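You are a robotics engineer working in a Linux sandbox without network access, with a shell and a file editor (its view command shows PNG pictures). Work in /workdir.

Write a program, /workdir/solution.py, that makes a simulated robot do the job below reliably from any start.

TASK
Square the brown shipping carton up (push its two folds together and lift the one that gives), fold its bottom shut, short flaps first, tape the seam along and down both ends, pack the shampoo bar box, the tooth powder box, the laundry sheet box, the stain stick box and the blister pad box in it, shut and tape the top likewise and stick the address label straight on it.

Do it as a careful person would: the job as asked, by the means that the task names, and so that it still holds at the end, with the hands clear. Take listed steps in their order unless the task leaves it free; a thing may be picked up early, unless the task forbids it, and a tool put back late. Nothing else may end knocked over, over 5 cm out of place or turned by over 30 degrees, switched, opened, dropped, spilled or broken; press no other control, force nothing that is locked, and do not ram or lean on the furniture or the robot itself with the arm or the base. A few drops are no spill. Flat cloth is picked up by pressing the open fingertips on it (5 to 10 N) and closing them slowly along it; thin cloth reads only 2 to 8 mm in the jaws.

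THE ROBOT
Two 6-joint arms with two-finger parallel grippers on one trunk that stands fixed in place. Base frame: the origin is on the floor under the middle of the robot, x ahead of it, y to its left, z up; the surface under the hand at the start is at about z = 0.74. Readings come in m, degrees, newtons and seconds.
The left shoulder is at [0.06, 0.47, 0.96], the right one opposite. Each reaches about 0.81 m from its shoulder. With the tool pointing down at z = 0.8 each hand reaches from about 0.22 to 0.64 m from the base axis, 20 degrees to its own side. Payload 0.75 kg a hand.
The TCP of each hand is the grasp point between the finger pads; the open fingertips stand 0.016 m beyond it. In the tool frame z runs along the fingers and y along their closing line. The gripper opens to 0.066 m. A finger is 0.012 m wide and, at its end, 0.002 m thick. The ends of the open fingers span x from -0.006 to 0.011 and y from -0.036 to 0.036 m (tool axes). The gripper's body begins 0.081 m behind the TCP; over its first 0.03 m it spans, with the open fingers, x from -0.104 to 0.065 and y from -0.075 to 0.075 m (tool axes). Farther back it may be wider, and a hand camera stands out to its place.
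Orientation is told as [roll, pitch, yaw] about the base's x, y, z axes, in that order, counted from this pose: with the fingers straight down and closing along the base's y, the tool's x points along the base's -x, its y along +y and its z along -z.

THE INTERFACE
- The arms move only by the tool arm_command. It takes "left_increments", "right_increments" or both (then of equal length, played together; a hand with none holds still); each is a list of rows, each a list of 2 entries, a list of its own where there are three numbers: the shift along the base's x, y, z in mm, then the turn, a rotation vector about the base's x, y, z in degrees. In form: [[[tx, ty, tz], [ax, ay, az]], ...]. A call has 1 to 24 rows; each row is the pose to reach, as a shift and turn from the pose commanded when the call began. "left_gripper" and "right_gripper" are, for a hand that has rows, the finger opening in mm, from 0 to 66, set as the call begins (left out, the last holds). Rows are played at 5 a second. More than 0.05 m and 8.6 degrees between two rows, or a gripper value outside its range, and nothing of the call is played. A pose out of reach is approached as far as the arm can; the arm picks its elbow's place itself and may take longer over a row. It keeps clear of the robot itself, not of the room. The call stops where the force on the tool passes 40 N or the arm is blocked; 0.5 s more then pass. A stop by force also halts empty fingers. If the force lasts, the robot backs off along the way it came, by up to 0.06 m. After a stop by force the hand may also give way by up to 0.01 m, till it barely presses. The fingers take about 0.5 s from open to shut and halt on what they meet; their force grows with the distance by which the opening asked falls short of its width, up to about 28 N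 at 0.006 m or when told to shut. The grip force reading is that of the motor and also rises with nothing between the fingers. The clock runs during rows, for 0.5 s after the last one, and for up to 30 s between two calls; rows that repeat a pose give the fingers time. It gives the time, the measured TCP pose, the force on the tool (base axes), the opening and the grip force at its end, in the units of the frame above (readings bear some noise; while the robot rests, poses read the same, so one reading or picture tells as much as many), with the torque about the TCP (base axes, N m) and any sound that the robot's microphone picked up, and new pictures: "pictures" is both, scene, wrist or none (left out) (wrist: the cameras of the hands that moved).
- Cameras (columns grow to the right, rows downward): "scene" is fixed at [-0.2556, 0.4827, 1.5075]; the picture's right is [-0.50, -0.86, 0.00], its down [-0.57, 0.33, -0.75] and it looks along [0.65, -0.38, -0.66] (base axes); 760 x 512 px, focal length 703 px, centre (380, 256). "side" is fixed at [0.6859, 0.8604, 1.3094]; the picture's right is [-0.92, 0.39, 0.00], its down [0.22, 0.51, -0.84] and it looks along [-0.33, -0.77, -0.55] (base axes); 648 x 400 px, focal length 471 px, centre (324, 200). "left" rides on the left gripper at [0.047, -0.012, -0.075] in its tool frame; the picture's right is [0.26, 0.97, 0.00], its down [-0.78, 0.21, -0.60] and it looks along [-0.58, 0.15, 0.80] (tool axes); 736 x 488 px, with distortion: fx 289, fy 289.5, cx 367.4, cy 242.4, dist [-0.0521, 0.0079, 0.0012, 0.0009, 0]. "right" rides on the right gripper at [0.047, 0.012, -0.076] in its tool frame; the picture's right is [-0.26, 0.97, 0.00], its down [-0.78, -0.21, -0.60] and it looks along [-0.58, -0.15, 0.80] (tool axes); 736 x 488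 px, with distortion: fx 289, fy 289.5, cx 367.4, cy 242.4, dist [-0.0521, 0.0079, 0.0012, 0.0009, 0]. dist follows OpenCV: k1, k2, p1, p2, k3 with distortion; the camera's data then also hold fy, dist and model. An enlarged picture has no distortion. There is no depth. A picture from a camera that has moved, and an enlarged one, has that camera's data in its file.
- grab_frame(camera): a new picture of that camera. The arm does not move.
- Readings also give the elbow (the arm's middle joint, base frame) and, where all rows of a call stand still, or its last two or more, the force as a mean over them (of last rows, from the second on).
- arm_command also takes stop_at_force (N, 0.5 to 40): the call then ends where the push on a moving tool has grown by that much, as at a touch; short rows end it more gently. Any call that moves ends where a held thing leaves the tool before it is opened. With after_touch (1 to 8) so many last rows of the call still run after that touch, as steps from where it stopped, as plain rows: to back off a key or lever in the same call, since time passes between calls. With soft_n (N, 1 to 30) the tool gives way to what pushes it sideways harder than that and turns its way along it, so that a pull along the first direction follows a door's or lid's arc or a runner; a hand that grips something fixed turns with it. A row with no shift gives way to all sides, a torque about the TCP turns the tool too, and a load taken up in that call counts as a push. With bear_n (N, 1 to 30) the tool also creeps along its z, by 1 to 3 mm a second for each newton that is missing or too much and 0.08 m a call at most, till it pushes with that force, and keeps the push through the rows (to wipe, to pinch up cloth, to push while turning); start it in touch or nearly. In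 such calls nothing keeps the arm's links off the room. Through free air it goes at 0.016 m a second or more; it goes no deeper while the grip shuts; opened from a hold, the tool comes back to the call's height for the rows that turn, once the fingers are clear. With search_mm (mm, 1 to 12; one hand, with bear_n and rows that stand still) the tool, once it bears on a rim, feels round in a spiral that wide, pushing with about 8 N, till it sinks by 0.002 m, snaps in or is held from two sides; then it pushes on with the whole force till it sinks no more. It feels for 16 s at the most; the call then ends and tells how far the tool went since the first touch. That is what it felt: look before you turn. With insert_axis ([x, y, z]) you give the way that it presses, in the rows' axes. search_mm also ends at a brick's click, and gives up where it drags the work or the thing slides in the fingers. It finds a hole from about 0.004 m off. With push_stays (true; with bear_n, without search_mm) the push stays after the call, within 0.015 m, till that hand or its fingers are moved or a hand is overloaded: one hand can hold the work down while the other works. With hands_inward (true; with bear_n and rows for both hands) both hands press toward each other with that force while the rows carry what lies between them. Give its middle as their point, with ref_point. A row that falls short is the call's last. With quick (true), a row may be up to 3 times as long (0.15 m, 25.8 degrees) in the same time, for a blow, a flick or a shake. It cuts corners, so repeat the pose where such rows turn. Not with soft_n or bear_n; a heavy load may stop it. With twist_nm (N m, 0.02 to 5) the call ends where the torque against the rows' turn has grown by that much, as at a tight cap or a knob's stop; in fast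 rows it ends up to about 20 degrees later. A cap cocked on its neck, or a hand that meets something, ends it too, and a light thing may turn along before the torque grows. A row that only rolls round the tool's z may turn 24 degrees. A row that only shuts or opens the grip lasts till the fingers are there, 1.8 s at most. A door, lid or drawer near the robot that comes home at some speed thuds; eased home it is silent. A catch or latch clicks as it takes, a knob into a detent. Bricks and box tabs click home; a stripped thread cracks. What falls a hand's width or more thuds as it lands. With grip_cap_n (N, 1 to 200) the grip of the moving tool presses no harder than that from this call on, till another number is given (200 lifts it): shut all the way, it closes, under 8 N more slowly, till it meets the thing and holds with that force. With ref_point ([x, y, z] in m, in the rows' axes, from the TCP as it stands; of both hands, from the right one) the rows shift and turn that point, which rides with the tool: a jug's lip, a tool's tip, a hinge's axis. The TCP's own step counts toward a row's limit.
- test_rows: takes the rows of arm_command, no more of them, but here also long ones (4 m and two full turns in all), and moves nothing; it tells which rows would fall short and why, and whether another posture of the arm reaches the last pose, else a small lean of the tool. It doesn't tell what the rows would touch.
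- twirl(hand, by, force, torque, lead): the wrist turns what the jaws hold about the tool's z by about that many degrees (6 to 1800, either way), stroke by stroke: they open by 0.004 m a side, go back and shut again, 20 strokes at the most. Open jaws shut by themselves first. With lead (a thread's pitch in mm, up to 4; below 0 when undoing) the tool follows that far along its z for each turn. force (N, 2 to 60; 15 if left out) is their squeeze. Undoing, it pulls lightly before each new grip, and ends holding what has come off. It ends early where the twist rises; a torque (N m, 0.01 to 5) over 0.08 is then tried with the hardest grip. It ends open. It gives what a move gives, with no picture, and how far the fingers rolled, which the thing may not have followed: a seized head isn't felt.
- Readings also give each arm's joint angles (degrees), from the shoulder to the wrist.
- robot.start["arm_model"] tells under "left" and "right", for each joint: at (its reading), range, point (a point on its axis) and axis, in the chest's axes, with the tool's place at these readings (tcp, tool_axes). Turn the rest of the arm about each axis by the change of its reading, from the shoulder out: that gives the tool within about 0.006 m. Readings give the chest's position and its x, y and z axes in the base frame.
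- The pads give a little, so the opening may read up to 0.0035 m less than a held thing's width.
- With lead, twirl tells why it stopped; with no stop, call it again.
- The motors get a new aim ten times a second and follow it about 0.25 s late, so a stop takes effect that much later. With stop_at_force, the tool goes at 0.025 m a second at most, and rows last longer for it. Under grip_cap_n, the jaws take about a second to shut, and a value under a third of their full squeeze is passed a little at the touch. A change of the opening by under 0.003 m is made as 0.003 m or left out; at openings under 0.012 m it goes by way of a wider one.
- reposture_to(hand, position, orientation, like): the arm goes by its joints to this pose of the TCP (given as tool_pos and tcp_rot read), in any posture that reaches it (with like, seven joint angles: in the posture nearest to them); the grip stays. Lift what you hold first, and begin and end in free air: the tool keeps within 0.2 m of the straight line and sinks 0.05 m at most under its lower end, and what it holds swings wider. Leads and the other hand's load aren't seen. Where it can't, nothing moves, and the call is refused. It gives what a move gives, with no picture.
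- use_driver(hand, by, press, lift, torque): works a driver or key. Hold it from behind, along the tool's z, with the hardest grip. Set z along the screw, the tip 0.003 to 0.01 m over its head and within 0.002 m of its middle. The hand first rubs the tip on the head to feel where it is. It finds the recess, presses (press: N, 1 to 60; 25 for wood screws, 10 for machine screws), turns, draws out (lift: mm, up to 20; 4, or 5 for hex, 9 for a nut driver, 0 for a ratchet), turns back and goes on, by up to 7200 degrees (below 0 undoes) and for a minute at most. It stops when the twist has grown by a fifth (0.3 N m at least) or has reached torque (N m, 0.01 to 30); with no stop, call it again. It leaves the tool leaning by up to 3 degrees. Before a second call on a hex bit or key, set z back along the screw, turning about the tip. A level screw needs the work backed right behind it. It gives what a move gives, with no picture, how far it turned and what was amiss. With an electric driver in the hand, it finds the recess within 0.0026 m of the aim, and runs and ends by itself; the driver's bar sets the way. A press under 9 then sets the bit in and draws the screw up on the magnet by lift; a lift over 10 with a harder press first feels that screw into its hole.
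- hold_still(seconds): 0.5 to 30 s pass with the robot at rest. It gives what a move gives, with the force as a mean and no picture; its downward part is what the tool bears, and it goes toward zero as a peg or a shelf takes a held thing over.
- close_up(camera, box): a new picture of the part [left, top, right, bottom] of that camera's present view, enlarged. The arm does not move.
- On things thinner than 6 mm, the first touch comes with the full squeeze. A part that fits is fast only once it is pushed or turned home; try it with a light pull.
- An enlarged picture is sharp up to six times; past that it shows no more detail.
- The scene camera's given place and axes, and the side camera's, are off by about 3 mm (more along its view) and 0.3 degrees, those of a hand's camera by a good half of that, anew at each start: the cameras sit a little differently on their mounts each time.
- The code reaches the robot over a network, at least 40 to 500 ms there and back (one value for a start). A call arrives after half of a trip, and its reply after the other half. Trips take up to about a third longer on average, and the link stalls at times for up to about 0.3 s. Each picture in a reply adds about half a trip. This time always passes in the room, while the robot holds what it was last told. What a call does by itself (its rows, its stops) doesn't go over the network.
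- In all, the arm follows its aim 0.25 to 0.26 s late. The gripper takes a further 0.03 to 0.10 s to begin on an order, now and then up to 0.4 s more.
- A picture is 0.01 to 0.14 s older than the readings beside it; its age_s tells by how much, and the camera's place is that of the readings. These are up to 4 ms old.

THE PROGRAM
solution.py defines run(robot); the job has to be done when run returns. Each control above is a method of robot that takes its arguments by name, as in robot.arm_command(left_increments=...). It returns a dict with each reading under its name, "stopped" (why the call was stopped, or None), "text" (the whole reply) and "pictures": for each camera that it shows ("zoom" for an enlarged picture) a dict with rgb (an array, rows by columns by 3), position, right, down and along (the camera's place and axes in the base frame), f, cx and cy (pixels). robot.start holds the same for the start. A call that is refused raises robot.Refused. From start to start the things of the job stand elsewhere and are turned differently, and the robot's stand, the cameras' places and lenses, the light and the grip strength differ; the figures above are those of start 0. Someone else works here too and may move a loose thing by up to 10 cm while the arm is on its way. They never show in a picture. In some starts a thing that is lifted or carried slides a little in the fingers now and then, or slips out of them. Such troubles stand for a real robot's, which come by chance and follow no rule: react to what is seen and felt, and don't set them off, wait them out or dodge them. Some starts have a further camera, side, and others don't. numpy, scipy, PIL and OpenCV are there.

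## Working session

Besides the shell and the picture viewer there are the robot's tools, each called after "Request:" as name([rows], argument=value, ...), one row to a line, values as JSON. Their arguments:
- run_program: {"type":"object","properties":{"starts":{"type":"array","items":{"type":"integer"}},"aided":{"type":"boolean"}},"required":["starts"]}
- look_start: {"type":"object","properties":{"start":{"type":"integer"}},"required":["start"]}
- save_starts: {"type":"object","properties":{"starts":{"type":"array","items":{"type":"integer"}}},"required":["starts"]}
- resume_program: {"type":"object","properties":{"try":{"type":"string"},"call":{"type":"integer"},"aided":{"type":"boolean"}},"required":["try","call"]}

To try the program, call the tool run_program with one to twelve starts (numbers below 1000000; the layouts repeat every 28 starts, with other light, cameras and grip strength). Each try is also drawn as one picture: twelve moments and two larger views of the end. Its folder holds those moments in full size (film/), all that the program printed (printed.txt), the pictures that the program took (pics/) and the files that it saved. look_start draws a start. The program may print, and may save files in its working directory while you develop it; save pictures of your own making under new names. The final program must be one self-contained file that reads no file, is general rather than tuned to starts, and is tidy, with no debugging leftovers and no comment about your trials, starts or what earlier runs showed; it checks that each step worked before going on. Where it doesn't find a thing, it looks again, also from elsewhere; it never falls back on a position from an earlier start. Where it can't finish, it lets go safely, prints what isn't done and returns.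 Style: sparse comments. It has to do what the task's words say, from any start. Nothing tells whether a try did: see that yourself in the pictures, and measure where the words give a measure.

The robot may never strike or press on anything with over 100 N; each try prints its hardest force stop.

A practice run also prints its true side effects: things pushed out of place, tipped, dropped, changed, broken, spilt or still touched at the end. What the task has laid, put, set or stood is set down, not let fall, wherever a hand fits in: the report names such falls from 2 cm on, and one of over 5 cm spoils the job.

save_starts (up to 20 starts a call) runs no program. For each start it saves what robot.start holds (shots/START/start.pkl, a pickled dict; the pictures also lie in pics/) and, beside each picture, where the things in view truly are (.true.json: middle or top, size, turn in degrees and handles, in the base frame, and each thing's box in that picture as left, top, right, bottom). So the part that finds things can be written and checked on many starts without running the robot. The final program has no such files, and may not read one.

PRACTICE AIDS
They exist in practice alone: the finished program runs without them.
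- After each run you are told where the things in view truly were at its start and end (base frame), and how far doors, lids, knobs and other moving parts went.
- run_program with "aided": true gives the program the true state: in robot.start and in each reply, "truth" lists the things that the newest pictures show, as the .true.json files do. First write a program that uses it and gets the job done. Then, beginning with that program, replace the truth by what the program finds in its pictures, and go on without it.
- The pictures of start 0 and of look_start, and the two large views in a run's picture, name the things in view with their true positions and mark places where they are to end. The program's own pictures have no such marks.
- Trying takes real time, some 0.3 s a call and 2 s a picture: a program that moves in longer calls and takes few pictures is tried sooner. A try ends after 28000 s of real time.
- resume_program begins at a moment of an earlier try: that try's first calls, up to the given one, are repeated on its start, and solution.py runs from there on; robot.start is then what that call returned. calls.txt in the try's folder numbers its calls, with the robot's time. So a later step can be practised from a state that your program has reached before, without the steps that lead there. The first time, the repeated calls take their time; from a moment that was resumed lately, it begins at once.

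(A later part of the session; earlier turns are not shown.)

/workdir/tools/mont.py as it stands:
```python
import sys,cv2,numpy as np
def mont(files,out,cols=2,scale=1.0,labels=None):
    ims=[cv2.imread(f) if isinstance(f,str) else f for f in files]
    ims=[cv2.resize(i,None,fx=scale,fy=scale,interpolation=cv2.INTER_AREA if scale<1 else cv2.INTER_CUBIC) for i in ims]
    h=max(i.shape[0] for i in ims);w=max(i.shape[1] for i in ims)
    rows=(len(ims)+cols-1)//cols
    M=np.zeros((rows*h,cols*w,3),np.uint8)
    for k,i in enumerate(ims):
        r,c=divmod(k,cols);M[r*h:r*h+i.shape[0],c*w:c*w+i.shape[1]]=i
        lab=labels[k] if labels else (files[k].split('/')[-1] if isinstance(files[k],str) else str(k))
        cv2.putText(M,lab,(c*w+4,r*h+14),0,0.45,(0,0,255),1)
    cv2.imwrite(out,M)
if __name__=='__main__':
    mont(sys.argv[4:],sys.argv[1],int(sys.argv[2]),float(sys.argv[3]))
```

```bash
cd /workdir && cat exp/dev.py exp/e13.py exp/e14.py exp/e15.py exp/e21.py
```

```text
import json, pickle, time
T0 = time.time()
LOG = open('log.txt', 'w')
def log(*a):
    print(*a, file=LOG, flush=True)
np.set_printoptions(precision=4, suppress=True, linewidth=200)
def r1(v, k=1): return np.round(np.array(v) * k, 1).tolist()
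LAYOUTS = {0: [-0.26, 0.48, 1.51], 1: [0.11, 1.27, 2.07], 2: [-0.04, 0.58, 1.73], 3: [0.04, 1.01, 1.65], 4: [0.13, 0.43, 1.66], 5: [0.12, 1.05, 1.7], 6: [0.34, 0.76, 1.49], 7: [-0.44, -0.71, 1.77], 8: [0.35, -0.58, 1.67], 9: [0.5, 0.89, 1.54], 10: [0.86, 1.16, 1.67], 11: [0.75, 0.91, 1.9], 12: [0.16, 0.5, 1.71], 13: [0.32, 0.78, 1.42], 14: [0.24, 0.76, 1.47], 15: [0.21, 0.94, 1.38], 16: [-0.01, 1.51, 1.87], 17: [0.19, 0.57, 1.73], 18: [0.08, -0.73, 1.54], 19: [0.33, -0.48, 1.72], 20: [0.14, 0.85, 1.39], 21: [-0.03, 1.41, 1.94], 22: [0.17, -0.74, 1.52], 23: [-0.56, -0.65, 1.73], 24: [-0.14, -0.66, 1.67], 25: [0.82, -0.57, 1.59], 26: [0.02, 0.6, 1.63], 27: [0.31, 1.0, 1.43]}
def layout(robot):
    p = robot.start['pictures']['scene']['position']
    return min(LAYOUTS, key=lambda k: norm(p - LAYOUTS[k]))
CAL = {12: ([1.2, -3.0, 0.0], -0.1, [[-0.6, -0.5, -0.2, 2.9, -1.1, -0.7], [1.3, 0.6, -0.1, -2.7, -0.6, 4.5]]), 15: ([-10.7, 8.2, 0.0], 0.7, [[-0.2, -0.5, 0.3, -2.6, 3.0, -1.8], [0.6, -0.9, 0.3, 1.3, -1.1, 0.7]]), 23: ([-2.0, -0.9, 0.0], -0.5, [[0.1, -0.3, -0.1, 0.8, -0.3, -2.1], [1.5, -0.7, 0.2, -4.6, 0.0, 1.8]]), 9: ([-3.6, -2.6, 0.0], -0.5, [[-0.6, -0.9, 0.4, 3.3, -0.3, 0.8], [1.4, -0.6, 0.3, -4.6, 0.4, -1.4]]), 2: ([1.7, 0.7, 0.0], -0.4, [[-1.0, -0.4, 0.3, 3.1, -1.9, 1.7], [1.5, -0.4, -0.2, -3.4, -0.8, 2.0]]), 22: ([1.8, 2.6, 0.0], -0.3, [[1.1, -0.3, 0.1, -2.8, -1.7, 1.7], [-0.0, -0.5, -0.4, 0.9, -0.8, 5.3]]), 26: ([-2.5, -5.7, 0.0], -0.0, [[-0.2, -0.5, -0.4, 3.2, -0.8, 1.6], [-0.9, -0.9, 0.5, 1.4, 1.1, -0.3]]), 5: ([-0.6, -1.4, 0.0], -0.4, [[-0.3, -0.4, -0.2, 2.4, -0.8, 1.9], [-2.1, -1.1, 0.3, 5.0, 0.8, 2.2]]), 21: ([-5.8, 4.7, 0.0], 0.4, [[0.6, -0.6, 0.5, -3.5, 0.8, 2.1], [0.2, -1.2, 0.8, 1.0, -1.5, 1.6]])}
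class Spy:
    def __init__(s, robot): s.r = robot; s.start = robot.start; s.Refused = robot.Refused; s.n = 0; s.truth = {}; s.last = robot.start; s.rec = []; s.note(robot.start)
    def note(s, r):
        for t in r.get('truth') or []: s.truth[t['name'].replace('brown shipping carton', 'C').strip()] = t
        if 'left_tool_pos' in r: s.last = r
    def __getattr__(s, name):
        def f(**k):
            r = getattr(s.r, name)(**k); s.n += 1; s.note(r)
            s.rec.append((name, k, {a: b for a, b in r.items() if a not in ('pictures', 'text')}))
            return r
        return f
class Dev(Taping):
    def __init__(s, robot):
        s.mock = getattr(robot, 'mock', False) is True
        super().__init__(Spy(robot)); s.truth = s.robot.truth; s.states = {}; s.keep = {}; s.err = (vec(0, 0, 0), 0)
        s.base = 0
        if len(s.fixed) < 2:
            for cam in ('scene', 'side'): s.fixed[cam] = View(s.robot.grab_frame(camera=cam)['pictures'][cam])
    def show(s, tag='', hands=HANDS):
        r = s.robot.last
        out = '[%d] %s t=%.1f rt=%.0f %s' % (s.robot.n, tag, r['t'], time.time() - T0, r.get('stopped') or '')
        for h in hands:
            a = s.arms[h]; p = a.pose
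            out += ' | %s %s d=%s r=%s F=%s w=%.1f q=%s' % (h[0], np.round(p.p * 1000).astype(int).tolist(), r1(-a.lag, 1000), r1(rotvec(p.R @ a.goal.R.T)), np.round(r[h + '_ft_force']).astype(int).tolist(), a.width * 1000, np.round(a.q).astype(int).tolist())
        out += ' # ' + s.state()
        extra = [l for l in r['text'].split('\n') if l and not l.startswith(('left_', 'right_', 'chest', 't:', 'stop', 'truth')) and 'joints allow' not in l]
        if extra: out += ' || ' + ' | '.join(extra)[:200]
        log(out.replace(', ', ' '))
        s.states[s.robot.n] = s.freeze()
    def move(s, left=None, right=None, tag='', **k):
        ok = super().move(left, right, **k)
        s.show(tag, [h for h, p in zip(HANDS, (left, right)) if p is not None or h in (k.get('grip') or {}) or h in (k.get('push') or {})])
        return ok
    def reposture(s, arm, *a, **k):
        super().reposture(arm, *a, **k); s.show('reposture', [arm.name])
    def snap(s, cam='scene', at=None, half=0.25):
        if at is None or cam not in s.fixed: r = s.robot.grab_frame(camera=cam)
        else:
            v = s.fixed[cam]; u, w = v.project(at); hh = v.f[0] * half / norm(v.pose.p - at); hw = hh * v.size[0] / v.size[1]
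            r = s.robot.close_up(camera=cam, box=[int(max(0, u - hw)), int(max(0, w - hh)), int(min(v.size[0], u + hw)), int(min(v.size[1], w + hh))])
        log('[%d] picture' % s.robot.n, cam)
    def state(s):
        T = s.truth
        out = ' '.join('%s=%s' % (''.join(w[0] for w in k.split()[1:]), t['now']) for k, t in sorted(T.items()) if k.startswith('C ') and 'now' in t and k not in ('C back wall', 'C right wall') and abs(t['now']) > 0.45)
        if 'C' in T: t = T['C']; out += ' C=%s/%d/%d' % (np.round(np.array(t['centre']) * 1000).astype(int).tolist(), t['yaw'], t.get('tilt', 0))
        return out
    @property
    def theta(s): return s.truth['C left wall']['now']
    def true_flat(s):
        th = s.truth
        if 'C' in th: t = th['C']; return Pose([*t['centre'][:2], 0.74], rot(Z, t['yaw']))
        t = th['C left wall']; R = rot(Z, heading(t['axis']) + 90); return Pose(vec(*t['centre'][:2], 0.74) + 0.035 * R[:, 0], R)
    def cal(s):
        F0 = s.true_flat()
        if s.mock:
            globals()['calibrate'] = lambda v, f: (f, 1, 0)
        F, ok, doubt = s.calibrate(F0)
        log('cal', r1(F.p - F0.p, 1000), r1(heading(F.R[:, 0]) - heading(F0.R[:, 0])), round(ok, 2), [r1(a.offset) for a in s.arms.values()])
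        return F
    def cached(s, n):
        dp, dy, offs = CAL[n]
        for a, o in zip(s.arms.values(), offs): a.offset = vec(*o); a.let_be()
        s.left.drift[1], s.right.drift[1] = 0.13, 0.38
        s.err = (vec(*dp) / 1000, dy)
        return s.flat()
    def flat(s):
        F = s.true_flat()
        return F.moved(s.err[0]).turned(Z, s.err[1])
    def done(s):
        pickle.dump(s.robot.rec, open('rec.pkl', 'wb')); pickle.dump(s.states, open('states.pkl', 'wb'))
    def freeze(s):
        def plain(v):
            if isinstance(v, Pose): return ('Pose', v.p.tolist(), v.R.tolist())
            if isinstance(v, np.ndarray): return ('arr', v.tolist())
            if isinstance(v, dict): return {k: plain(x) for k, x in v.items()}
            if isinstance(v, (list, tuple)): return [plain(x) for x in v]
            return v.item() if isinstance(v, np.generic) else v
        arms = {h: {k: v for k, v in vars(a).items() if k not in ('chain', 'told', 'q', 'width', 'force')} for h, a in s.arms.items()}
        return plain(dict(arms=arms, keep=s.keep, n=s.robot.n, truth=s.truth))
    def thaw(s, state):
        def back(v):
            if isinstance(v, tuple): return Pose(v[1], v[2]) if v[0] == 'Pose' else np.array(v[1])
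            if isinstance(v, dict): return {k: back(x) for k, x in v.items()}
            return [back(x) for x in v] if isinstance(v, list) else v
        state = back(state)
        for h, a in s.arms.items(): vars(a).update(state['arms'][h])
        s.keep, s.robot.n = state['keep'], state['n'] + s.robot.n
        for k, v in state['truth'].items(): s.truth.setdefault(k, v)
    def seen(s):
        s.fresh = {}
        for cam in s.fixed:
            r = s.robot.grab_frame(camera=cam)
            for t in r.get('truth') or []:
                if 'carton' in t['name']: s.fresh[t['name'].replace('brown shipping carton', 'C').strip()] = t
    def t_carton(s, guess, bottom=True):
        """Fit the carton's true pose to the parts in view."""
        if s.mock: return guess
        s.seen(); T = s.fresh; names = ['front', 'right', 'back', 'left']
        th = next((t['now'] if 'back' not in k else 180 - t['now'] for k, t in T.items() if k.endswith('wall')), s.theta)
        def make(x): return Carton(Pose(guess.pose.p + x[:3], from_rotvec(x[3:]) @ guess.pose.R), th)
        def res(x):
            c, out = make(x), []
            for k, n in enumerate(names):
                t = T.get('C' if k == 0 else 'C %s wall' % n)
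                if t: out += list(c.hinge(k) @ vec(0, CARD / 2, -(HALF_SHORT if k % 2 else HALF_LONG)) - t['centre'])
                for end, w in ((1, 'bottom'), (-1, 'top')):
                    t = T.get('C %s %s flap' % (n, w))
                    if t: out += list(c.flap(k, t['now'], end) @ vec(0, CARD / 2, FLAP / 2) - t['centre'])
            return np.r_[out, x[3:] * 1e-6]
        f = least_squares(res, np.zeros(6), x_scale=[.001] * 3 + [1] * 3); c = make(f.x)
        log('carton', r1(c.pose.p, 1000), 'yaw', r1(heading(c.pose.R[:, 0])), 'z', np.round(c.pose.R[:, 2], 2), 'th', th, 'parts', len(T), 'res', r1(np.abs(f.fun).max(), 1000), s.state())
        c.pose = c.pose.moved(s.err[0])
        return c
    def t_held(s, guess):
        """The gun's pose in the hand, from the truth."""
        g = s.truth.get('red tape gun')
        if s.mock or not g: return guess
        P = s.right.pose; c = P.inv() @ (np.array(g['centre']) + s.err[0]); a = P.R.T @ unit(np.array(g['centre']) - g['handles'][0])
        dip, side = np.degrees(np.arctan2(-a[0], a[2])), np.degrees(np.arcsin(a[1])) - 9.9
        R = aim(toward(0, dip), Y).T @ rot(Z, side)
        log('held', r1(c, 1000), 'dip %.1f side %.1f w %.1f' % (dip, side, s.right.width * 1000), s.robot.last['right_ft_torque'])
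        return Pose(c, R)
    def t_roller(s, c):
        if s.mock: return
        G = s.right.pose @ s.t_held(None); L = c.pose.inv() @ G; r = L @ ROLLER - (HALF_LONG + CARD) * Z
        log('   roller', r1(r, 1000), 'pitch %.1f yaw %.1f tilt %.1f' % (np.degrees(np.arctan2(-L.R[2, 0], -L.R[0, 0])), np.degrees(np.arcsin(-L.R[0, 2])), np.degrees(np.arcsin(L.R[2, 2]))))
def pushers(c,ks,phi,r,s=0.0,out=0.0,dip=56,up=0,azs=(-75,75)):
    poses=[]
    for k,az in zip(ks,azs):
        f=c.flap(k,phi)
        poses.append(tip_at(f@vec(-s,CARD+out+0.003*sincos(phi)[1],r)+up*Z,hand(az,dip,155 if k%2 else 130),0.0025))
    return poses
def sides(c,ks): return sorted(ks,key=lambda k:-c.hinge(k).p[1])
def fork(c,k,phi,az,dip,sign,skew=35,r=0.06,w=0.06,out=0,up=0):
    f=c.flap(k,phi); h=c.hinge(k); z=toward(az,dip)
    way=-sincos(skew)[1]*h.R[:,0]-sincos(skew)[0]*h.R[:,1]
    y=unit(np.cross(z,np.cross(way,Z))); y*=np.sign(y@way)
    s=0.0895+w*(y@h.R[:,0])
    B=f@vec(-s,CARD+0.003,r)+up*Z+out*(0.82*h.R[:,1]-0.57*h.R[:,0])
    return tip_at(B,aim(z,sign*y),0.0025,-sign*w/2)
def run(robot):
    d=Dev(robot); d.err=(vec(-0.0036,-0.0026,0),0)
    try:
        d.thaw(STATES[9]) if not d.mock else d.square(d.cached(9),137)
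        F=Pose([0.447,0.091,0.74],rot(Z,-94))
        tube=d.t_carton(Carton(Pose(F@vec(0.155,0,0.085),np.column_stack([F.R[:,0],Z,-F.R[:,1]])),73))
        place=Carton(Pose([0.39,-0.02,TABLE+HALF],rot(Z,-92)),tube.corner)
        d.stand(tube,place)
        for a in d.arms.values(): a.point=vec(0.0025,0,0.016)
        c=d.t_carton(place)
        if c.pose.R[2,2]<0.95: return
        ks=sides(c,(LEFT,RIGHT))
        def at(th): return Carton(c.pose@Pose(vec(0,0,0),rot(Z,-(th-c.corner)*0.35)),th)
        forks=lambda c,phi,**k:[fork(c,kk,phi,*o,**k) for kk,o in zip(ks,((-100,70,-1),(55,66,-1)))]
        d.swing(*forks(c,0,out=0.03,up=0.06),grip={'left':60,'right':60}); d.move(*forks(c,0,out=0.025))
        d.move(*forks(at(90),0),speed=0.03,tag='square'); c=at(90)
        last=0
        for top in(12,30,60):
            d.move(*zip(*[forks(c,p) for p in np.linspace(last,top,4)]),speed=0.04,tag='fork %d'%top); last=top
        d.snap('scene',c.pose.p,0.25)
        d.move(*forks(c,20,out=0.02),speed=0.06); d.move(*forks(c,20,out=0.03,up=0.06))
        c=d.t_carton(c); r=0.06
        d.swing(*pushers(c,ks,15,r,0,0.01,up=0.05),grip={'left':0,'right':0}); d.move(*pushers(c,ks,15,r,0,0.01))
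        def go(a,b,**k): d.move(*zip(*[pushers(c,ks,p,r,0,dip=np.interp(p,[0,90,135],[52,56,62])) for p in np.linspace(a,b,7)]),speed=0.06,tag='short %d'%b,**k)
        go(15,55); go(55,90); go(90,30); go(30,90,rest=20); go(90,30); go(30,135); d.snap('scene',c.pose.p,0.25); go(135,50)
        d.move(*[a.goal.moved(0.08*Z) for a in d.arms.values()])
        c=d.t_carton(c); d.snap('scene',c.pose.p,0.25)
        ks=(FRONT,BACK); az=(-75,60)
        d.move(*pushers(c,ks,-10,0.068,0,0.03,up=0.05,azs=az)); d.move(*pushers(c,ks,-10,0.068,0,0.02,azs=az))
        for a,b in((-10,15),(15,35),(35,60)):
            d.move(*zip(*[pushers(c,ks,p,0.068,azs=az) for p in np.linspace(a,b,4)]),speed=0.04,tag='long %d'%b)
        d.snap('scene',c.pose.p,0.25)
    finally: d.done()
def press(c,k,phi,r=0.055,s=0.0,out=0.0,dip=52,up=0,roll=180):
    return tip_at(c.flap(k,phi)@vec(-s,CARD+out+0.003*sincos(phi)[1],r)+up*Z,hand(heading(-c.hinge(k).R[:,1]),dip,roll),0.0025)
def fork(c,k,phi,z,y=CARD/2,x=0.068,dip=33):
    return c.flap(k,phi)@tip_at(vec(x,y,z),hand(180,dip,180),-0.0025)
def run(robot):
    d=Dev(robot); d.err=(vec(-0.0036,-0.0026,0),0)
    try:
        if not d.mock: d.thaw(STATES[9])
        c=d.t_carton(Carton(Pose([0.405,-0.028,TABLE+HALF],rot(Z,-104)),88))
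        both=lambda phi,**k:[press(c,kk,phi,**k) for kk in(LEFT,RIGHT)]
        def go(a,b,**k): d.move(*zip(*[both(p) for p in np.linspace(a,b,7)]),speed=0.06,tag='short %d'%b,**k)
        d.swing(*both(55,up=0.06),grip={'left':0,'right':0}); go(55,130); go(130,150); go(150,55)
        go(55,145); d.take(d.robot.hold_still(seconds=25)); go(145,55)
        d.move(press(c,LEFT,55,s=0.02),d.right.goal.moved(0.09*Z))
        d.swing(right=fork(c,BACK,0,0.11,-0.008),grip={'right':40})
        d.move(press(c,LEFT,100,s=0.02),fork(c,BACK,0,-0.008,-0.008),speed=0.08,tag='down')
        d.move(right=fork(c,BACK,0,-0.008),grip={'right':12},speed=0.02,rest=2,tag='narrow')
        for a,b in((0,20),(20,40),(40,60)):
            d.move(right=[fork(c,BACK,p,np.interp(p,[0,20,45],[-0.008,-0.006,0.003])) for p in np.linspace(a,b,4)],turn=20,tag='twist %d'%b)
        d.snap('scene',c.pose.p,0.2); d.snap('side',c.pose.p,0.2)
        lp=lambda phi,out=0,up=0: tip_at(c.flap(FRONT,phi)@vec(0.0,CARD+out+0.003*sincos(phi)[1],0.072)+up*Z,hand(-75,52,205))
        d.move([d.left.goal.moved(0.11*Z),lp(0,0.025,0.04),lp(0,0.025)])
        for a,b in((0,40),(40,90),(90,115)): d.move([lp(p) for p in np.linspace(a,b,5)],speed=0.05,tag='front %d'%b)
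        d.snap('scene',c.pose.p,0.2)
        d.move([lp(90)],speed=0.05); d.move(grip={'right':20}); d.move(right=d.right.goal.moved(-0.09*d.right.goal.R[:,2]),speed=0.08,tag='out')
        d.snap('scene',c.pose.p,0.2); c=d.t_carton(c)
    finally: d.done()
def fork(c,k,end,phi,z,y=CARD/2,x=0.068,dip=33,roll=180):
    return c.flap(k,phi)@tip_at(vec(end*x,y,z),hand(90+90*end,dip,roll),-0.0025)
def run(robot):
    d=Dev(robot); d.err=(vec(-0.0036,-0.0026,0),0)
    try:
        if not d.mock: d.thaw(STATES[9])
        c=d.t_carton(Carton(Pose([0.405,-0.028,TABLE+HALF],rot(Z,-104)),88))
        both=lambda *a,**k:[fork(c,kk,-1,*a,**k) for kk in(BACK,FRONT)]
        d.swing(*both(0,0.11,-0.008),grip={'left':40,'right':40})
        d.settle(d.left,d.right,within=0.002,tries=1)
        d.move(*both(0,-0.008,-0.008),speed=0.08,tag='down')
        d.move(*both(0,-0.008),grip={'left':12,'right':12},speed=0.02,rest=2,tag='narrow')
        at=lambda p: both(p,np.interp(p,[0,20,45,70,90],[-0.008,-0.006,0.003,0.025,0.05]),x=np.interp(p,[45,70,90],[0.068,0.09,0.10]))
        for a,b in((0,20),(20,45),(45,60),(60,75),(75,90)):
            d.move(*zip(*[at(p) for p in np.linspace(a,b,4)]),turn=20,speed=0.05,tag='twist %d'%b)
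            if b in (45,90): d.snap('scene',c.pose.p,0.22)
        d.move(*zip(*[both(p,0.05,x=0.10) for p in np.linspace(90,45,4)]),turn=25,speed=0.05,tag='back')
        d.move(*both(45,0.06,x=0.15),grip={'left':20,'right':20},speed=0.05,tag='out')
        d.move(*[a.goal.moved(0.08*Z) for a in d.arms.values()])
        d.snap('scene',c.pose.p,0.22); c=d.t_carton(c)
    finally: d.done()
def run(robot):
    d=Dev(robot); L,Rt=d.left,d.right
    try:
        n=layout(robot); F=d.cached(n); d.square(F,137)
        m=F@vec(0.085,0,0)
        tube=d.t_carton(Carton(Pose(F@vec(0.155,0,0.085),np.column_stack([F.R[:,0],Z,-F.R[:,1]])),73))
        place=Carton(Pose([0.39,np.clip(0,m[1]-0.03,m[1]+0.03),TABLE+HALF],rot(Z,-90)),tube.corner)
        d.stand(tube,place)
        c=d.t_carton(place)
        if c.pose.R[2,2]<0.95: return
        c=d.fold(c); d.snap('scene',c.pose.p,0.2)
        d.swing(right=Pose([0.4,-0.3,1.0],TOOL0),grip={'right':66}); d.robot.grab_frame(camera='right'); d.keep['c']=d.t_carton(c).pose
    finally: d.done()
```

```bash
cd /workdir && cat tools/lg.sh tools/zm.sh tools/ckpt.py build.sh tools/mock.py; tools/lg.sh 35 26 45 260 | head -40
```

```text
#!/bin/bash
# lg.sh run start tail [width] [sed-extra]
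cd /workdir; r=$(printf "runs/%03d_start%d" $1 $2); echo $r; tail -5 $r/printed.txt; grep -v '] picture' $r/log.txt | sed -e 's/stopped in row \([0-9]* (.\).*measured one/STOP \1/' -e 's/ r=\[[^]]*\]//g' -e 's/ w=[0-9.]* q=\[[^]]*\]//g' -e 's/ rt=[0-9]*//' -e 's/  */ /g' -e "${5:-s/xxx//}" | tail -${3:-30} | cut -c1-${4:-220}
#!/bin/bash
# zm.sh run start [cols] [scale] [glob]
cd /workdir; rm -f view/m.png; r=$(printf "runs/%03d_start%d" $1 $2); python tools/mont.py view/m.png ${3:-3} ${4:-0.6} $r/pics/${5:-*zoom}.png
"""ckpt.py RUN START CALL [...] -> exp/state.py"""
import sys,pickle,glob
a=list(map(int,sys.argv[1:])); out={}
for r,s,c in zip(a[::3],a[1::3],a[2::3]):
    d=glob.glob('/workdir/runs/%03d_start%d*'%(r,s))[0]
    st=pickle.load(open(d+'/states.pkl','rb'))
    k=max(n for n in st if n<=c); x=st[k]; x['n']=c; out[s]=x; print(d,k)
open('/workdir/exp/state.py','w').write('STATES = %r\n'%out)
#!/bin/bash
# usage: build.sh exp/file.py  (dev build)
cd /workdir; for f in src/*.py exp/dev.py "$@"; do cat $f; echo; echo; done > solution.py; python3 -m py_compile solution.py
"""Kinematic dry run of solution.py: python3 tools/mock.py START"""
import sys,pickle,json,glob,os,numpy as np
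src=open('/workdir/solution.py').read()
os.makedirs('/tmp/mock',exist_ok=True); os.chdir('/tmp/mock')
G={'__name__':'sol'}; exec(compile(src,'solution.py','exec'),G)
Pose,Chain,from_rpy,to_rpy,from_rotvec,HANDS=[G[k] for k in 'Pose Chain from_rpy to_rpy from_rotvec HANDS'.split()]
class Mock:
    mock=True
    class Refused(Exception): pass
    def __init__(s,n):
        s.start=pickle.load(open(f'/workdir/shots/{n}/start.pkl','rb'))
        th={}
        for f in glob.glob(f'/workdir/shots/{n}/pics/*.true.json'):
            for t in json.load(open(f))['things']: th[t['name']]=t
        if os.path.exists('/workdir/tools/guns.json'):
            g=json.load(open('/workdir/tools/guns.json')).get(str(n))
            if g: th['red tape gun']=g
        s.start['truth']=list(th.values())
        s.ch={h:Chain(s.start['arm_model'][h],np.array([0,0,.96])) for h in HANDS}
        s.q={h:s.ch[h].at.copy() for h in HANDS}; s.p={h:G['Arm'](h,s.start).sent for h in HANDS}
        s.w={h:0.066 for h in HANDS}; s.t=0; s.n=0
    def reply(s,pics=False):
        r=dict(s.start); r['t']=s.t; r['text']=''
        for h in HANDS:
            r[h+'_tool_pos']=s.p[h].p.tolist(); r[h+'_tcp_rot']=to_rpy(s.p[h].R).tolist(); r[h+'_joint angles']=np.insert(s.q[h],2,0).tolist(); r[h+'_gripper_width']=s.w[h]
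        r['pictures']=dict(s.start['pictures'],zoom=s.start['pictures']['scene'])
        return r
    def check(s,h,p,q,m,k):
        msg=[]
        if m<1: msg.append('limit %.0f q=%s'%(m,np.round(q)))
        if np.abs(q-s.q[h]).max()>25: msg.append('jump %s->%s'%(np.round(s.q[h]),np.round(q)))
        body=p@np.array([[x,y,z] for x,z in((-0.03,-0.081),(0.03,-0.081),(0.03,-0.13),(-0.03,-0.13)) for y in(-0.075,0.075)]+[[-0.104,y,z] for y in(-0.03,0.03) for z in(-0.081,-0.13)]+[[0.065,0,-0.081],[0.04,0,-0.2],[-0.04,0,-0.2],[0,0.04,-0.2],[0,-0.04,-0.2]])
        if body[:,2].min()<0.745: msg.append('table %.3f'%body[:,2].min())
        if ((body[:,0]<0.185)&(body[:,2]<0.845)).any(): msg.append('platform')
        if msg and (s.n,h) not in s.said: s.said.add((s.n,h)); print('call',s.n,'row',k,h,msg)
    said=set()
    def arm_command(s,**a):
        s.n+=1
        for h in HANDS:
            rows=a.get(h+'_increments')
            if rows is None: continue
            assert 1<=len(rows)<=24
            c=s.p[h]
            for k,(d,r) in enumerate(rows):
                p=Pose(c.p+np.array(d)/1000,from_rotvec(r)@c.R)
                g=s.p[h].gap(p)
                assert a.get('quick') or (g[0]<0.0501 and g[1]<8.6),(s.n,g)
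                q,m=s.ch[h].solve(p,s.q[h]); s.check(h,p,q,m,k); s.q[h]=q; s.p[h]=p
            if a.get(h+'_gripper') is not None: s.w[h]=a[h+'_gripper']/1000
            n=len(rows)
        s.t+=0.2*n+0.7
        return s.reply()
    def reposture_to(s,hand,position,orientation,like=None):
        s.n+=1; p=Pose(position,from_rpy(orientation))
        q,m=s.ch[hand].solve(p,None if like is None else np.delete(like,2)); s.q[hand]=q; s.check(hand,p,q,m,0); s.p[hand]=p; s.t+=3
        return s.reply()
    def grab_frame(s,**a): s.n+=1; return s.reply()
    def close_up(s,**a): s.n+=1; return s.reply()
    def hold_still(s,seconds): s.n+=1; s.t+=seconds; return s.reply()
for n in sys.argv[1:]:
    m=Mock(int(n)); m.said=set(); G['run'](m); print('start',n,'calls',m.n,'t %.0f'%m.t)
runs/035_start26
[1] t=3.3 | l [435 284 845] d=[-1.2 0.1 -0.9] F=[-1 0 3] | r [392 -149 849] d=[-0.8 -0.2 -1.6] F=[8 6 -3] # lw=2.0 C=[423 145 742]/-96/0
[2] t=5.1 | l [435 283 767] d=[-0.7 -0.4 -0.2] F=[-2 0 4] | r [395 -137 793] d=[2.0 11.5 14.9] F=[-5 -1 24] # lw=2.0 C=[423 145 742]/-96/0
[3] t=6.1 | r [395 -136 791] d=[2.6 12.3 13.1] F=[-3 4 33] # lw=2.0 C=[423 145 742]/-96/0
[4] t=7.9 STOP 4 (r | l [436 283 758] d=[-0.0 -0.0 -0.0] F=[0 -1 1] | r [393 -140 778] d=[-0.0 -0.0 -0.0] F=[0 1 -5] # lw=2.0 C=[423 145 742]/-96/0
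touch [2.4, 17.6]
[5] t=9.3 | l [435 284 758] d=[-1.1 0.0 -1.5] F=[7 -2 -5] | r [394 -149 786] d=[1.0 -0.8 1.4] F=[6 5 -6] # lw=2.0 C=[423 145 742]/-96/0
[6] t=10.3 | r [392 -150 785] d=[-0.7 -1.3 0.6] F=[-5 -4 2] # lw=2.0 C=[423 145 742]/-96/0
[7] t=11.9 | l [436 279 758] d=[1.2 6.7 -0.4] F=[-8 6 8] | r [393 -144 785] d=[-0.4 -1.4 0.6] F=[-4 -5 2] # lw=2.0 C=[423 145 742]/-96/0
[8] t=13.5 | l [427 257 757] d=[-7.5 -15.3 -1.1] F=[-4 2 4] | r [387 -128 789] d=[-6.1 14.5 4.3] F=[-4 -4 -1] # lw=2.0 C=[419 127 742]/-95/0
heights [3.5, 12.8]
[9] t=15.1 | l [418 243 757] d=[-16.6 -28.9 -1.3] F=[-3 2 2] | r [380 -116 815] d=[-13.9 24.5 7.0] F=[1 1 -5] # lw=2.0 C=[424 110 742]/-99/0
[10] t=16.7 | l [423 251 757] d=[-11.1 -20.9 -1.3] F=[0 -1 6] | r [385 -114 844] d=[-9.6 17.7 4.3] F=[1 1 -6] # lw=2.0 C=[424 110 742]/-99/0
shrunk 19.9
[11] t=18.7 | l [424 205 757] d=[-4.1 -6.4 -1.9] F=[-6 4 2] | r [389 -144 901] d=[-3.2 10.1 1.8] F=[0 2 -6] # lw=2.0 C=[425 76 742]/-98/0
[12] t=21.1 | l [417 120 756] d=[-1.7 -2.2 -1.0] F=[-5 6 4] | r [392 -137 951] d=[-1.6 7.1 2.7] F=[-6 -6 -2] # lw=2.0 C=[422 -11 743]/-96/1
angle 76.9
[13] t=22.3 | r [392 -136 953] d=[-0.9 8.2 4.8] F=[-4 -4 -3] # lw=2.0 C=[422 -11 743]/-96/1
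[14] t=23.5 | r [392 -136 949] d=[-1.4 8.1 4.0] F=[1 1 2] # lw=2.0 C=[422 -11 743]/-96/1
[15] t=24.7 | r [392 -136 946] d=[-0.7 8.3 4.0] F=[0 1 4] # lw=2.0 C=[422 -12 743]/-96/1
[16] t=25.9 | r [393 -136 943] d=[-0.6 8.2 3.6] F=[1 0 4] # lw=2.0 C=[422 -12 743]/-96/1
[17] t=27.1 | r [392 -136 941] d=[-1.1 8.0 4.7] F=[1 0 3] # lw=2.0 C=[422 -12 743]/-96/1
[18] t=28.3 | r [392 -137 937] d=[-1.2 7.8 3.9] F=[1 1 3] # lw=2.0 C=[422 -12 743]/-96/1
[19] t=29.7 | l [418 119 756] d=[-1.2 -3.2 -1.0] F=[-3 5 4] | r [392 -130 935] d=[0.0 6.5 4.1] F=[-5 -4 -1] # lw=2.0 C=[422 -12 743]/-96/1
[20] t=31.3 | l [420 143 758] d=[-1.0 0.7 -1.7] F=[6 -4 -6] # lw=2.0 C=[422 -12 743]/-96/0
[21] t=33.9 | l [431 259 945] d=[-2.0 0.6 -1.1] F=[0 -1 -4] # lw=2.0 C=[422 -12 743]/-96/0
[22] t=36.1 | r [400 -61 938] d=[0.5 7.5 4.9] F=[-6 -7 -2] # lw=2.0 C=[422 -12 743]/-96/0
[23] t=37.9 | r [403 -19 926] d=[-0.5 7.6 6.7] F=[-8 -8 -2] # lw=2.0 C=[422 -12 743]/-96/0
[24] t=40.1 | r [409 33 888] d=[0.1 7.5 6.8] F=[-8 -11 0] # lw=2.0 C=[422 -12 743]/-96/0
[25] t=43.3 | r [401 -76 954] d=[2.9 5.9 5.4] F=[8 9 1] # lw=2.0 C=[422 -12 743]/-96/0
[26] t=44.7 | r [397 -106 985] d=[2.8 5.6 5.9] F=[8 7 -1] # lw=2.0 C=[422 -12 743]/-96/0
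carton [413.4, -96.7, 747.0] yaw -95.8 z [-0.99 0.1 -0. ] th 2.0 parts 10 res 0.6 lw=2.0 C=[422, -12, 743]/-96/0
[29] t=47.2 | r [399 -107 1056] d=[4.1 5.4 7.3] F=[2 2 -5] # lw=2.0 C=[422 -12 743]/-96/0
[30] t=52.4 | r [240 -166 885] d=[3.7 3.9 3.0] F=[0 4 -7] # lw=2.0 C=[422 -12 743]/-96/0
[31] t=53.4 | r [240 -166 885] d=[-0.0 -0.0 -0.0] F=[-2 4 -6] # lw=2.0 C=[422 -12 743]/-96/0 || right hand out of reach approached as far as the arm can: row 1 (row 1: the arm would meet the robot's body; short by 0.019 m and 1.0 degrees)
[32] t=55.0 | r [239 -165 885] d=[-0.0 -0.0 -0.0] F=[0 3 -4] # lw=2.0 C=[422 -12 743]/-96/0 || right hand out of reach approached as far as the arm can: row 1 (row 1: the arm would meet the robot's body; short by 0.008 m and 0.0 degrees)
[33] t=56.0 | r [238 -165 885] d=[-0.0 -0.0 -0.0] F=[-2 3 -4] # lw=2.0 C=[422 -12 743]/-96/0 || right hand out of reach approached as far as the arm can: row 1 (row 1: the arm would meet the robot's body; short by 0.025 m and 0.0 degrees)
[34] t=61.2 | r [395 -64 996] d=[0.2 -3.6 -0.2] F=[-8 -6 -2] # lw=2.0 C=[422 -12 743]/-96/0
[35] t=64.0 | r [395 -64 996] d=[-0.1 -3.7 -0.2] F=[1 1 0] # lw=2.0 C=[422 -12 743]/-96/0
[36] t=65.4 | r [395 -93 1045] d=[0.1 -3.0 -1.5] F=[1 1 -4] # lw=2.0 C=[422 -12 743]/-96/0
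```

```bash
cd /workdir && tools/lg.sh 35 9 28 330; cat exp/e20.py
```

```text
runs/035_start9
[21] t=32.4 | r [428 -121 929] d=[-0.9 3.7 4.1] F=[-5 -6 1] # lw=104.2 C=[433 -42 742]/-93/0
[22] t=34.0 | r [430 -77 915] d=[-2.8 5.0 3.5] F=[-8 -7 0] # lw=118.1 C=[433 -36 742]/-94/0
[23] t=36.1 | r [437 -24 885] d=[0.5 6.0 12.2] F=[-7 -8 8] # lw=135.0 C=[437 -23 742]/-94/0
[24] t=39.2 | r [427 -137 941] d=[-0.8 0.7 0.5] F=[9 6 -1] # lw=77.3 C=[435 -26 742]/-94/0
[25] t=40.4 | r [425 -165 971] d=[-0.8 2.8 0.4] F=[9 6 0] # lw=74.2 C=[435 -26 742]/-94/0
carton [433.2, -49.5, 825.5] yaw -93.7 z [-1. 0.06 -0. ] th 74.1 parts 11 res 0.5 lw=74.1 C=[435, -26, 742]/-94/0
[28] t=42.4 | r [426 -168 1042] d=[0.3 -0.3 1.6] F=[1 1 -3] # lw=74.1 C=[435 -26 742]/-94/0
[29] t=47.0 | r [260 -65 1039] d=[-1.0 -0.9 -1.3] F=[1 8 -2] # lw=74.1 C=[435 -26 742]/-94/0
[30] t=49.5 | r [312 -67 915] d=[1.0 0.7 0.8] F=[-2 -5 3] # lw=74.1 C=[435 -26 742]/-94/0
[31] t=51.6 | r [313 -68 931] d=[2.0 -0.3 0.0] F=[0 0 -6] # bbf=-8.1 lw=63.6 C=[423 0 751]/-95/6
[32] t=55.2 | r [382 -24 1059] d=[-1.9 -0.7 -0.6] F=[-8 -7 -4] # bbf=-2.6 lw=72.6 C=[239 25 910]/-90/80
[33] t=58.1 | r [471 -21 999] d=[-2.3 2.3 2.9] F=[-12 -9 -2] # lw=73.3 C=[307 25 877]/-89/90
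[34] t=59.6 | r [473 -22 999] d=[-0.9 1.3 2.7] F=[-11 -9 -3] # lw=73.4 C=[307 23 876]/-90/90
[35] t=60.8 | r [473 -53 1048] d=[-0.8 0.2 1.6] F=[3 4 -3] # lw=73.4 C=[307 23 876]/-90/90
carton [390.2, -0.9, 876.1] yaw -89.7 z [-0. -0. 1.] th 73.4 parts 10 res 0.7 lw=73.4 C=[307, 23, 876]/-90/90
[38] t=66.1 | l [313 154 1057] d=[0.3 -0.5 1.5] F=[5 -4 2] | r [460 -161 1057] d=[-0.9 1.2 1.4] F=[8 3 0] # lw=73.4 C=[307 23 876]/-90/90
[39] t=67.7 | l [312 154 997] d=[-0.2 -0.3 0.8] F=[2 0 3] | r [460 -161 996] d=[-0.8 0.7 0.3] F=[0 1 3] # lw=73.4 C=[307 23 876]/-90/90
[40] square t=70.0 | l [337 121 996] d=[3.4 4.2 -0.3] F=[-6 7 0] | r [446 -132 996] d=[6.5 -8.1 -0.2] F=[10 0 0] # bbf=1.6 fbf=2.7 lbf=2.0 lw=85.3 rbf=8.3 C=[309 9 876]/-94/90
[41] short 42 t=71.5 | l [325 93 989] d=[0.2 0.8 0.8] F=[-6 5 -1] | r [452 -102 988] d=[3.6 -3.2 0.6] F=[-6 -5 0] # bbf=-0.8 fbf=-1.0 lbf=4.6 lw=122.4 rbf=4.6 C=[311 -36 876]/-98/90
[42] short 97 t=73.3 | l [325 73 955] d=[2.1 0.7 4.3] F=[0 4 7] | r [457 -86 951] d=[6.6 -6.7 0.5] F=[0 -3 2] # bbf=-0.8 fbf=-1.0 lbf=2.9 lw=135.0 rbf=1.9 C=[320 -37 876]/-109/90
[43] long 20 t=75.1 | l [334 77 954] d=[-1.3 -1.1 0.5] F=[-4 2 1] | r [439 -87 954] d=[1.5 -1.7 0.9] F=[8 4 -1] # bbf=-0.8 fbf=-1.0 lbf=1.5 lw=133.0 rbf=1.5 C=[320 -29 876]/-110/90
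[44] long 42 t=76.8 | l [357 76 958] d=[1.2 2.3 -1.0] F=[-7 6 -1] | r [422 -86 959] d=[4.9 -4.5 0.6] F=[8 2 -2] # bbf=-0.8 fbf=-1.0 lbf=1.5 lw=135.0 rbf=1.4 C=[308 -11 876]/-127/90
[45] out t=80.5 STOP 14 (l | l [421 105 1007] d=[-0.0 -0.0 -0.0] F=[1 0 2] | r [432 -94 995] d=[-0.0 -0.0 -0.0] F=[2 0 0] # bbf=-7.4 fbf=-6.1 lbf=4.8 lw=134.1 rbf=8.6 C=[353 36 934]/-147/90
[46] long 90 t=83.6 | l [420 91 950] d=[27.3 19.0 -0.2] F=[8 7 6] | r [375 -78 942] d=[-5.5 0.8 -8.5] F=[-1 -5 5] # bbf=-1.5 btf=1.0 fbf=-7.2 lbf=-3.6 lw=135.0 rbf=2.8 C=[335 59 878]/-168/89
[47] astride t=84.9 | l [417 92 951] d=[22.9 12.5 3.0] F=[3 2 -4] # bbf=-1.5 btf=1.0 fbf=-10.7 lbf=-6.7 lw=134.9 rbf=1.5 C=[331 64 878]/-170/89
[48] hold t=86.7 | l [393 85 932] d=[-1.8 5.6 -15.8] F=[-2 0 2] | r [376 -117 1006] d=[-1.3 1.4 -4.6] F=[3 3 -3] # bbf=-1.7 btf=1.0 fbf=-1.5 lbf=1.5 lw=122.7 rbf=-1.5 C=[308 9 896]/-156/74
[50] t=90.2 | r [396 -299 995] d=[-3.5 1.1 -5.2] F=[1 1 -4] # bbf=-0.6 btf=1.0 fbf=-1.3 ftf=1.2 lbf=1.4 lw=97.7 rbf=1.2 C=[362 6 876]/-145/90
carton [420.8, -57.7, 876.2] yaw -144.7 z [-0. -0. 1.] th 97.7 parts 10 res 0.8 bbf=-0.6 btf=1.0 fbf=-1.3 ftf=1.2 lbf=1.4 lw=97.7 rbf=1.2 C=[362, 6, 876]/-145/90
def in_hand(d):
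    g=d.truth.get('red tape gun')
    if d.mock or not g: return ''
    c=np.array(g['centre'])+d.err[0]; h=np.array(g['handles'][0])-g['centre']
    P=d.right.pose; x=unit(-h)
    a=P.R.T@x
    return 'centre in hand %s handle dir: dip %.1f side %.1f'%(r1(P.inv()@c,1000),np.degrees(np.arctan2(-a[0],a[2])),np.degrees(np.arcsin(a[1])))
def run(robot):
    d=Dev(robot); d.err=(vec(-0.0036,-0.0026,0),0); L,Rt=d.left,d.right
    try:
        if not d.mock: d.thaw(STATES[9]); L.resume(); Rt.resume()
        else: d.reposture(L,Pose([0.45,0.1,1.05],hand(-96,33,180))); d.reposture(Rt,Pose([0.35,-0.15,1.05],hand(84,33,180)))
        c=d.t_carton(Carton(Pose([0.404,-0.022,TABLE+HALF],rot(Z,-96)),90)); t=c.pose.R[:,0]; s=heading(t)
        on=lambda k,u,phi,r,out: c.flap(k,phi)@vec(u*(1 if k==BACK else -1),CARD+out+0.003*sincos(phi)[1],r)
        front=lambda phi,out=0,up=0: tip_at(on(FRONT,0.025,phi,0.066,out)+up*Z,hand(s+165,50,0))
        back=lambda phi,out=0,up=0: tip_at(on(BACK,-0.025,phi,0.066,out)+up*Z,hand(s-15,50,0))
        d.swing(back(22,0.015,0.07),front(22,0.015,0.07),grip={'left':0,'right':0}); d.move(back(22,0.015),front(22,0.015))
        for a,b in((22,55),(55,93)): d.move(*zip(*[(back(p),front(p)) for p in np.linspace(a,b,4)]),speed=0.05,tag='long')
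        c=d.t_carton(c); t=c.pose.R[:,0]; s=heading(t)
        hold=lambda u,h: tip_at(c.pose@vec(u,0,HALF_LONG+CARD+h),hand(s,40,0),0.0075)
        d.move([hold(-0.04,0.006),hold(-0.08,0.006),hold(-0.08,0)],grip={'left':50},speed=0.05,tag='straddle'); L.point=vec(0.0075,0,0.016)
        d.move(push={'left':-14*Z},tag='hold')
        d.move(right=Rt.goal.moved(0.08*Z-0.04*Y))
        d.swing(right=Pose([0.4,-0.3,1.0],TOOL0),grip={'right':66}); d.robot.grab_frame(camera='right'); d.snap('scene',c.pose.p,0.22)
        T_=d.truth['red tape gun'] if not d.mock else dict(centre=[0.574,-0.251],yaw=8); log(T_)
        G=Pose([*T_['centre'][:2],0.769],rot(Z,T_['yaw'])).moved(d.err[0]); d.keep['G']=G
        grasp=lambda al: Pose([-0.075,-0.019,-0.003],aim(toward(0,al),Y))
        P=G@grasp(48); g=grasp(32)
        P0=P.moved(0.13*Z); d.reposture(Rt,P0,Rt.chain.solve(P0,vec(0,0,0,0,-30,0))[0])
        d.move(right=P.moved(0.03*Z)); d.settle(Rt,tries=1)
        d.move(right=P,speed=0.05)
        d.move(grip={'right':0},rest=3); log(in_hand(d))
        Rt.load=[(-3.4*Z,g.inv()@vec(0.02,0,0))]; Rt.point=g.inv()@ROLLER
        d.move(right=P.moved(0.12*Z),speed=0.1,tag='lift'); log(in_hand(d)); d.snap('right')
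        o=c.pose@vec(0,0,HALF_LONG+0.003)
        T=lambda u,h,pitch: gun_at(o+u*t+h*Z,s,pitch)@g
        def look(u=None):
            if u is not None: d.snap('right')
            log(t_gun(d,o,t),d.robot.last['right_ft_torque'],Rt.width); log(in_hand(d))
        d.move(right=Pose(P.p+0.3*Z-0.05*Y,P.R)); log(in_hand(d))
        d.reposture(Rt,T(0.12,0.10,30)); look(); d.move(right=T(-0.02,0.03,35),tag='above'); look(0)
    finally: d.done()
```

```bash
cd /workdir && ls runs/035_start26 runs/035_start26/film; python tools/mont.py view/m.png 2 0.8 runs/035_start26/film/*0[0-1]*.* ; ls shots/26/pics
```

```text
runs/035_start26:
calls.txt
film
film.png
log.txt
pics
printed.txt
rec.pkl
solution.py
states.pkl

runs/035_start26/film:
00_0s.png
01_5s.png
02_10s.png
03_17s.png
04_22s.png
05_28s.png
06_40s.png
07_45s.png
08_52s.png
09_61s.png
10_66s.png
11_66s.png
000_left.json
000_left.png
000_left.true.json
000_right.json
000_right.png
000_right.true.json
000_scene.json
000_scene.png
000_scene.true.json
000_side.json
000_side.png
000_side.true.json
```

View /workdir/runs/035_start26/film/01_5s.png

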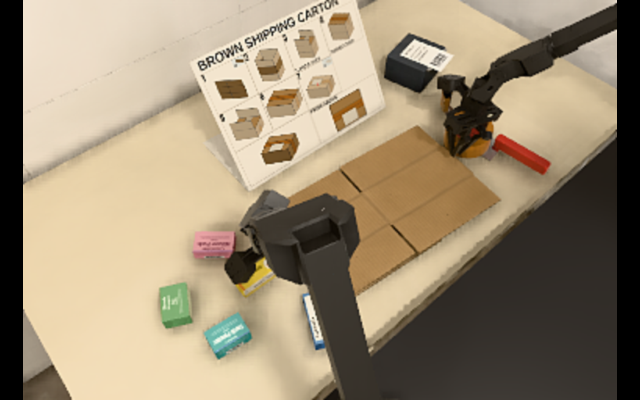

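```bash
cd /workdir && for r in runs/035_start9 runs/035_start22 runs/034_start9; do grep -o 't=[0-9.]* rt=[0-9]*' $r/log.txt | tail -1; done; ls -la --time-style=full-iso runs/035_start9 | head -12; ls -d runs/* | tail -20; cat tools/lib.py | head -60
```

```text
t=90.2 rt=221
t=94.0 rt=224
t=176.6 rt=124
total 1936
drwxr-xr-x  4 agent agent    4096 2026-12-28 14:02:48.104980843 +0000 .
drwxr-xr-x 71 agent agent    4096 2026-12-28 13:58:54.164970976 +0000 ..
-rw-r--r--  1 agent agent    1141 1970-01-01 00:00:00.000000000 +0000 calls.txt
drwxr-xr-x  2 agent agent    4096 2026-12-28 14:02:48.084980842 +0000 film
-rw-r--r--  1 agent agent 1414602 1970-01-01 00:00:00.000000000 +0000 film.png
-rw-r--r--  1 agent agent    9701 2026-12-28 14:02:38.228980427 +0000 log.txt
drwxr-xr-x  2 agent agent    4096 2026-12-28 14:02:38.167158487 +0000 pics
-rw-r--r--  1 agent agent       0 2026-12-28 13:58:53.003729388 +0000 printed.txt
-rw-r--r--  1 agent agent  242622 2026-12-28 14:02:38.232980427 +0000 rec.pkl
-rw-r--r--  1 agent agent   43069 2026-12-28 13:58:52.383944045 +0000 solution.py
-rw-r--r--  1 agent agent  240327 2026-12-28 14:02:38.235071906 +0000 states.pkl
runs/021_start5
runs/021_start9
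runs/022_start12
runs/022_start22
runs/022_start9
runs/023_start9
runs/024_start9
runs/025_start9
runs/026_start9
runs/027_start9
runs/028_start9
runs/029_start9
runs/030_start9
runs/031_start9
runs/032_start9
runs/033_start9
runs/034_start9
runs/035_start22
runs/035_start26
runs/035_start9
import sys,pickle,json,glob,os,numpy as np
for f in sorted(glob.glob('/workdir/src/*.py')): exec(compile(open(f).read(),f,'exec'))
np.set_printoptions(precision=2,suppress=True,linewidth=220)
def load(path):
    path=path.replace('.png','').replace('.json','')
    p=json.load(open(path+'.json')); p['rgb']=cv2.imread(path+'.png')[...,::-1].copy()
    return View(p)
def draw(v,segs,pose=None,scale=1,img=None,col=(255,0,0)):
    if img is None: img=cv2.resize(v.rgb[...,::-1],None,fx=scale,fy=scale,interpolation=cv2.INTER_CUBIC)
    for a,b in segs:
        px=(v.project(np.linspace(a,b,12),pose)+0.5)*scale-0.5
        cv2.polylines(img,[np.round(px*16).astype(np.int32)],False,col,1,cv2.LINE_AA,4)
    return img
def tile(imgs,cols,path='/workdir/view/m.png'):
    h=max(i.shape[0] for i in imgs); w=max(i.shape[1] for i in imgs); rows=-(-len(imgs)//cols)
    out=np.zeros((rows*h,cols*w,3),np.uint8)
    for k,i in enumerate(imgs): out[k//cols*h:k//cols*h+i.shape[0],k%cols*w:k%cols*w+i.shape[1]]=i
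    cv2.imwrite(path,out)
def truth(n):
    th={}
    for f in glob.glob(f'/workdir/shots/{n}/pics/*.true.json'):
        for t in json.load(open(f))['things']: th[t['name'].replace('brown shipping carton','C').strip()]=t
    return th
def start(n): return pickle.load(open(f'/workdir/shots/{n}/start.pkl','rb'))
def flat_from(th):
    if 'C' in th: t=th['C']; return Pose([*t['centre'][:2],0.74],rot(Z,t['yaw']))
    t=th['C left wall']; R=rot(Z,heading(t['axis'])+90); return Pose(vec(*t['centre'][:2],0.74)+0.035*R[:,0],R)
def flat_of(n): return flat_from(truth(n))
```

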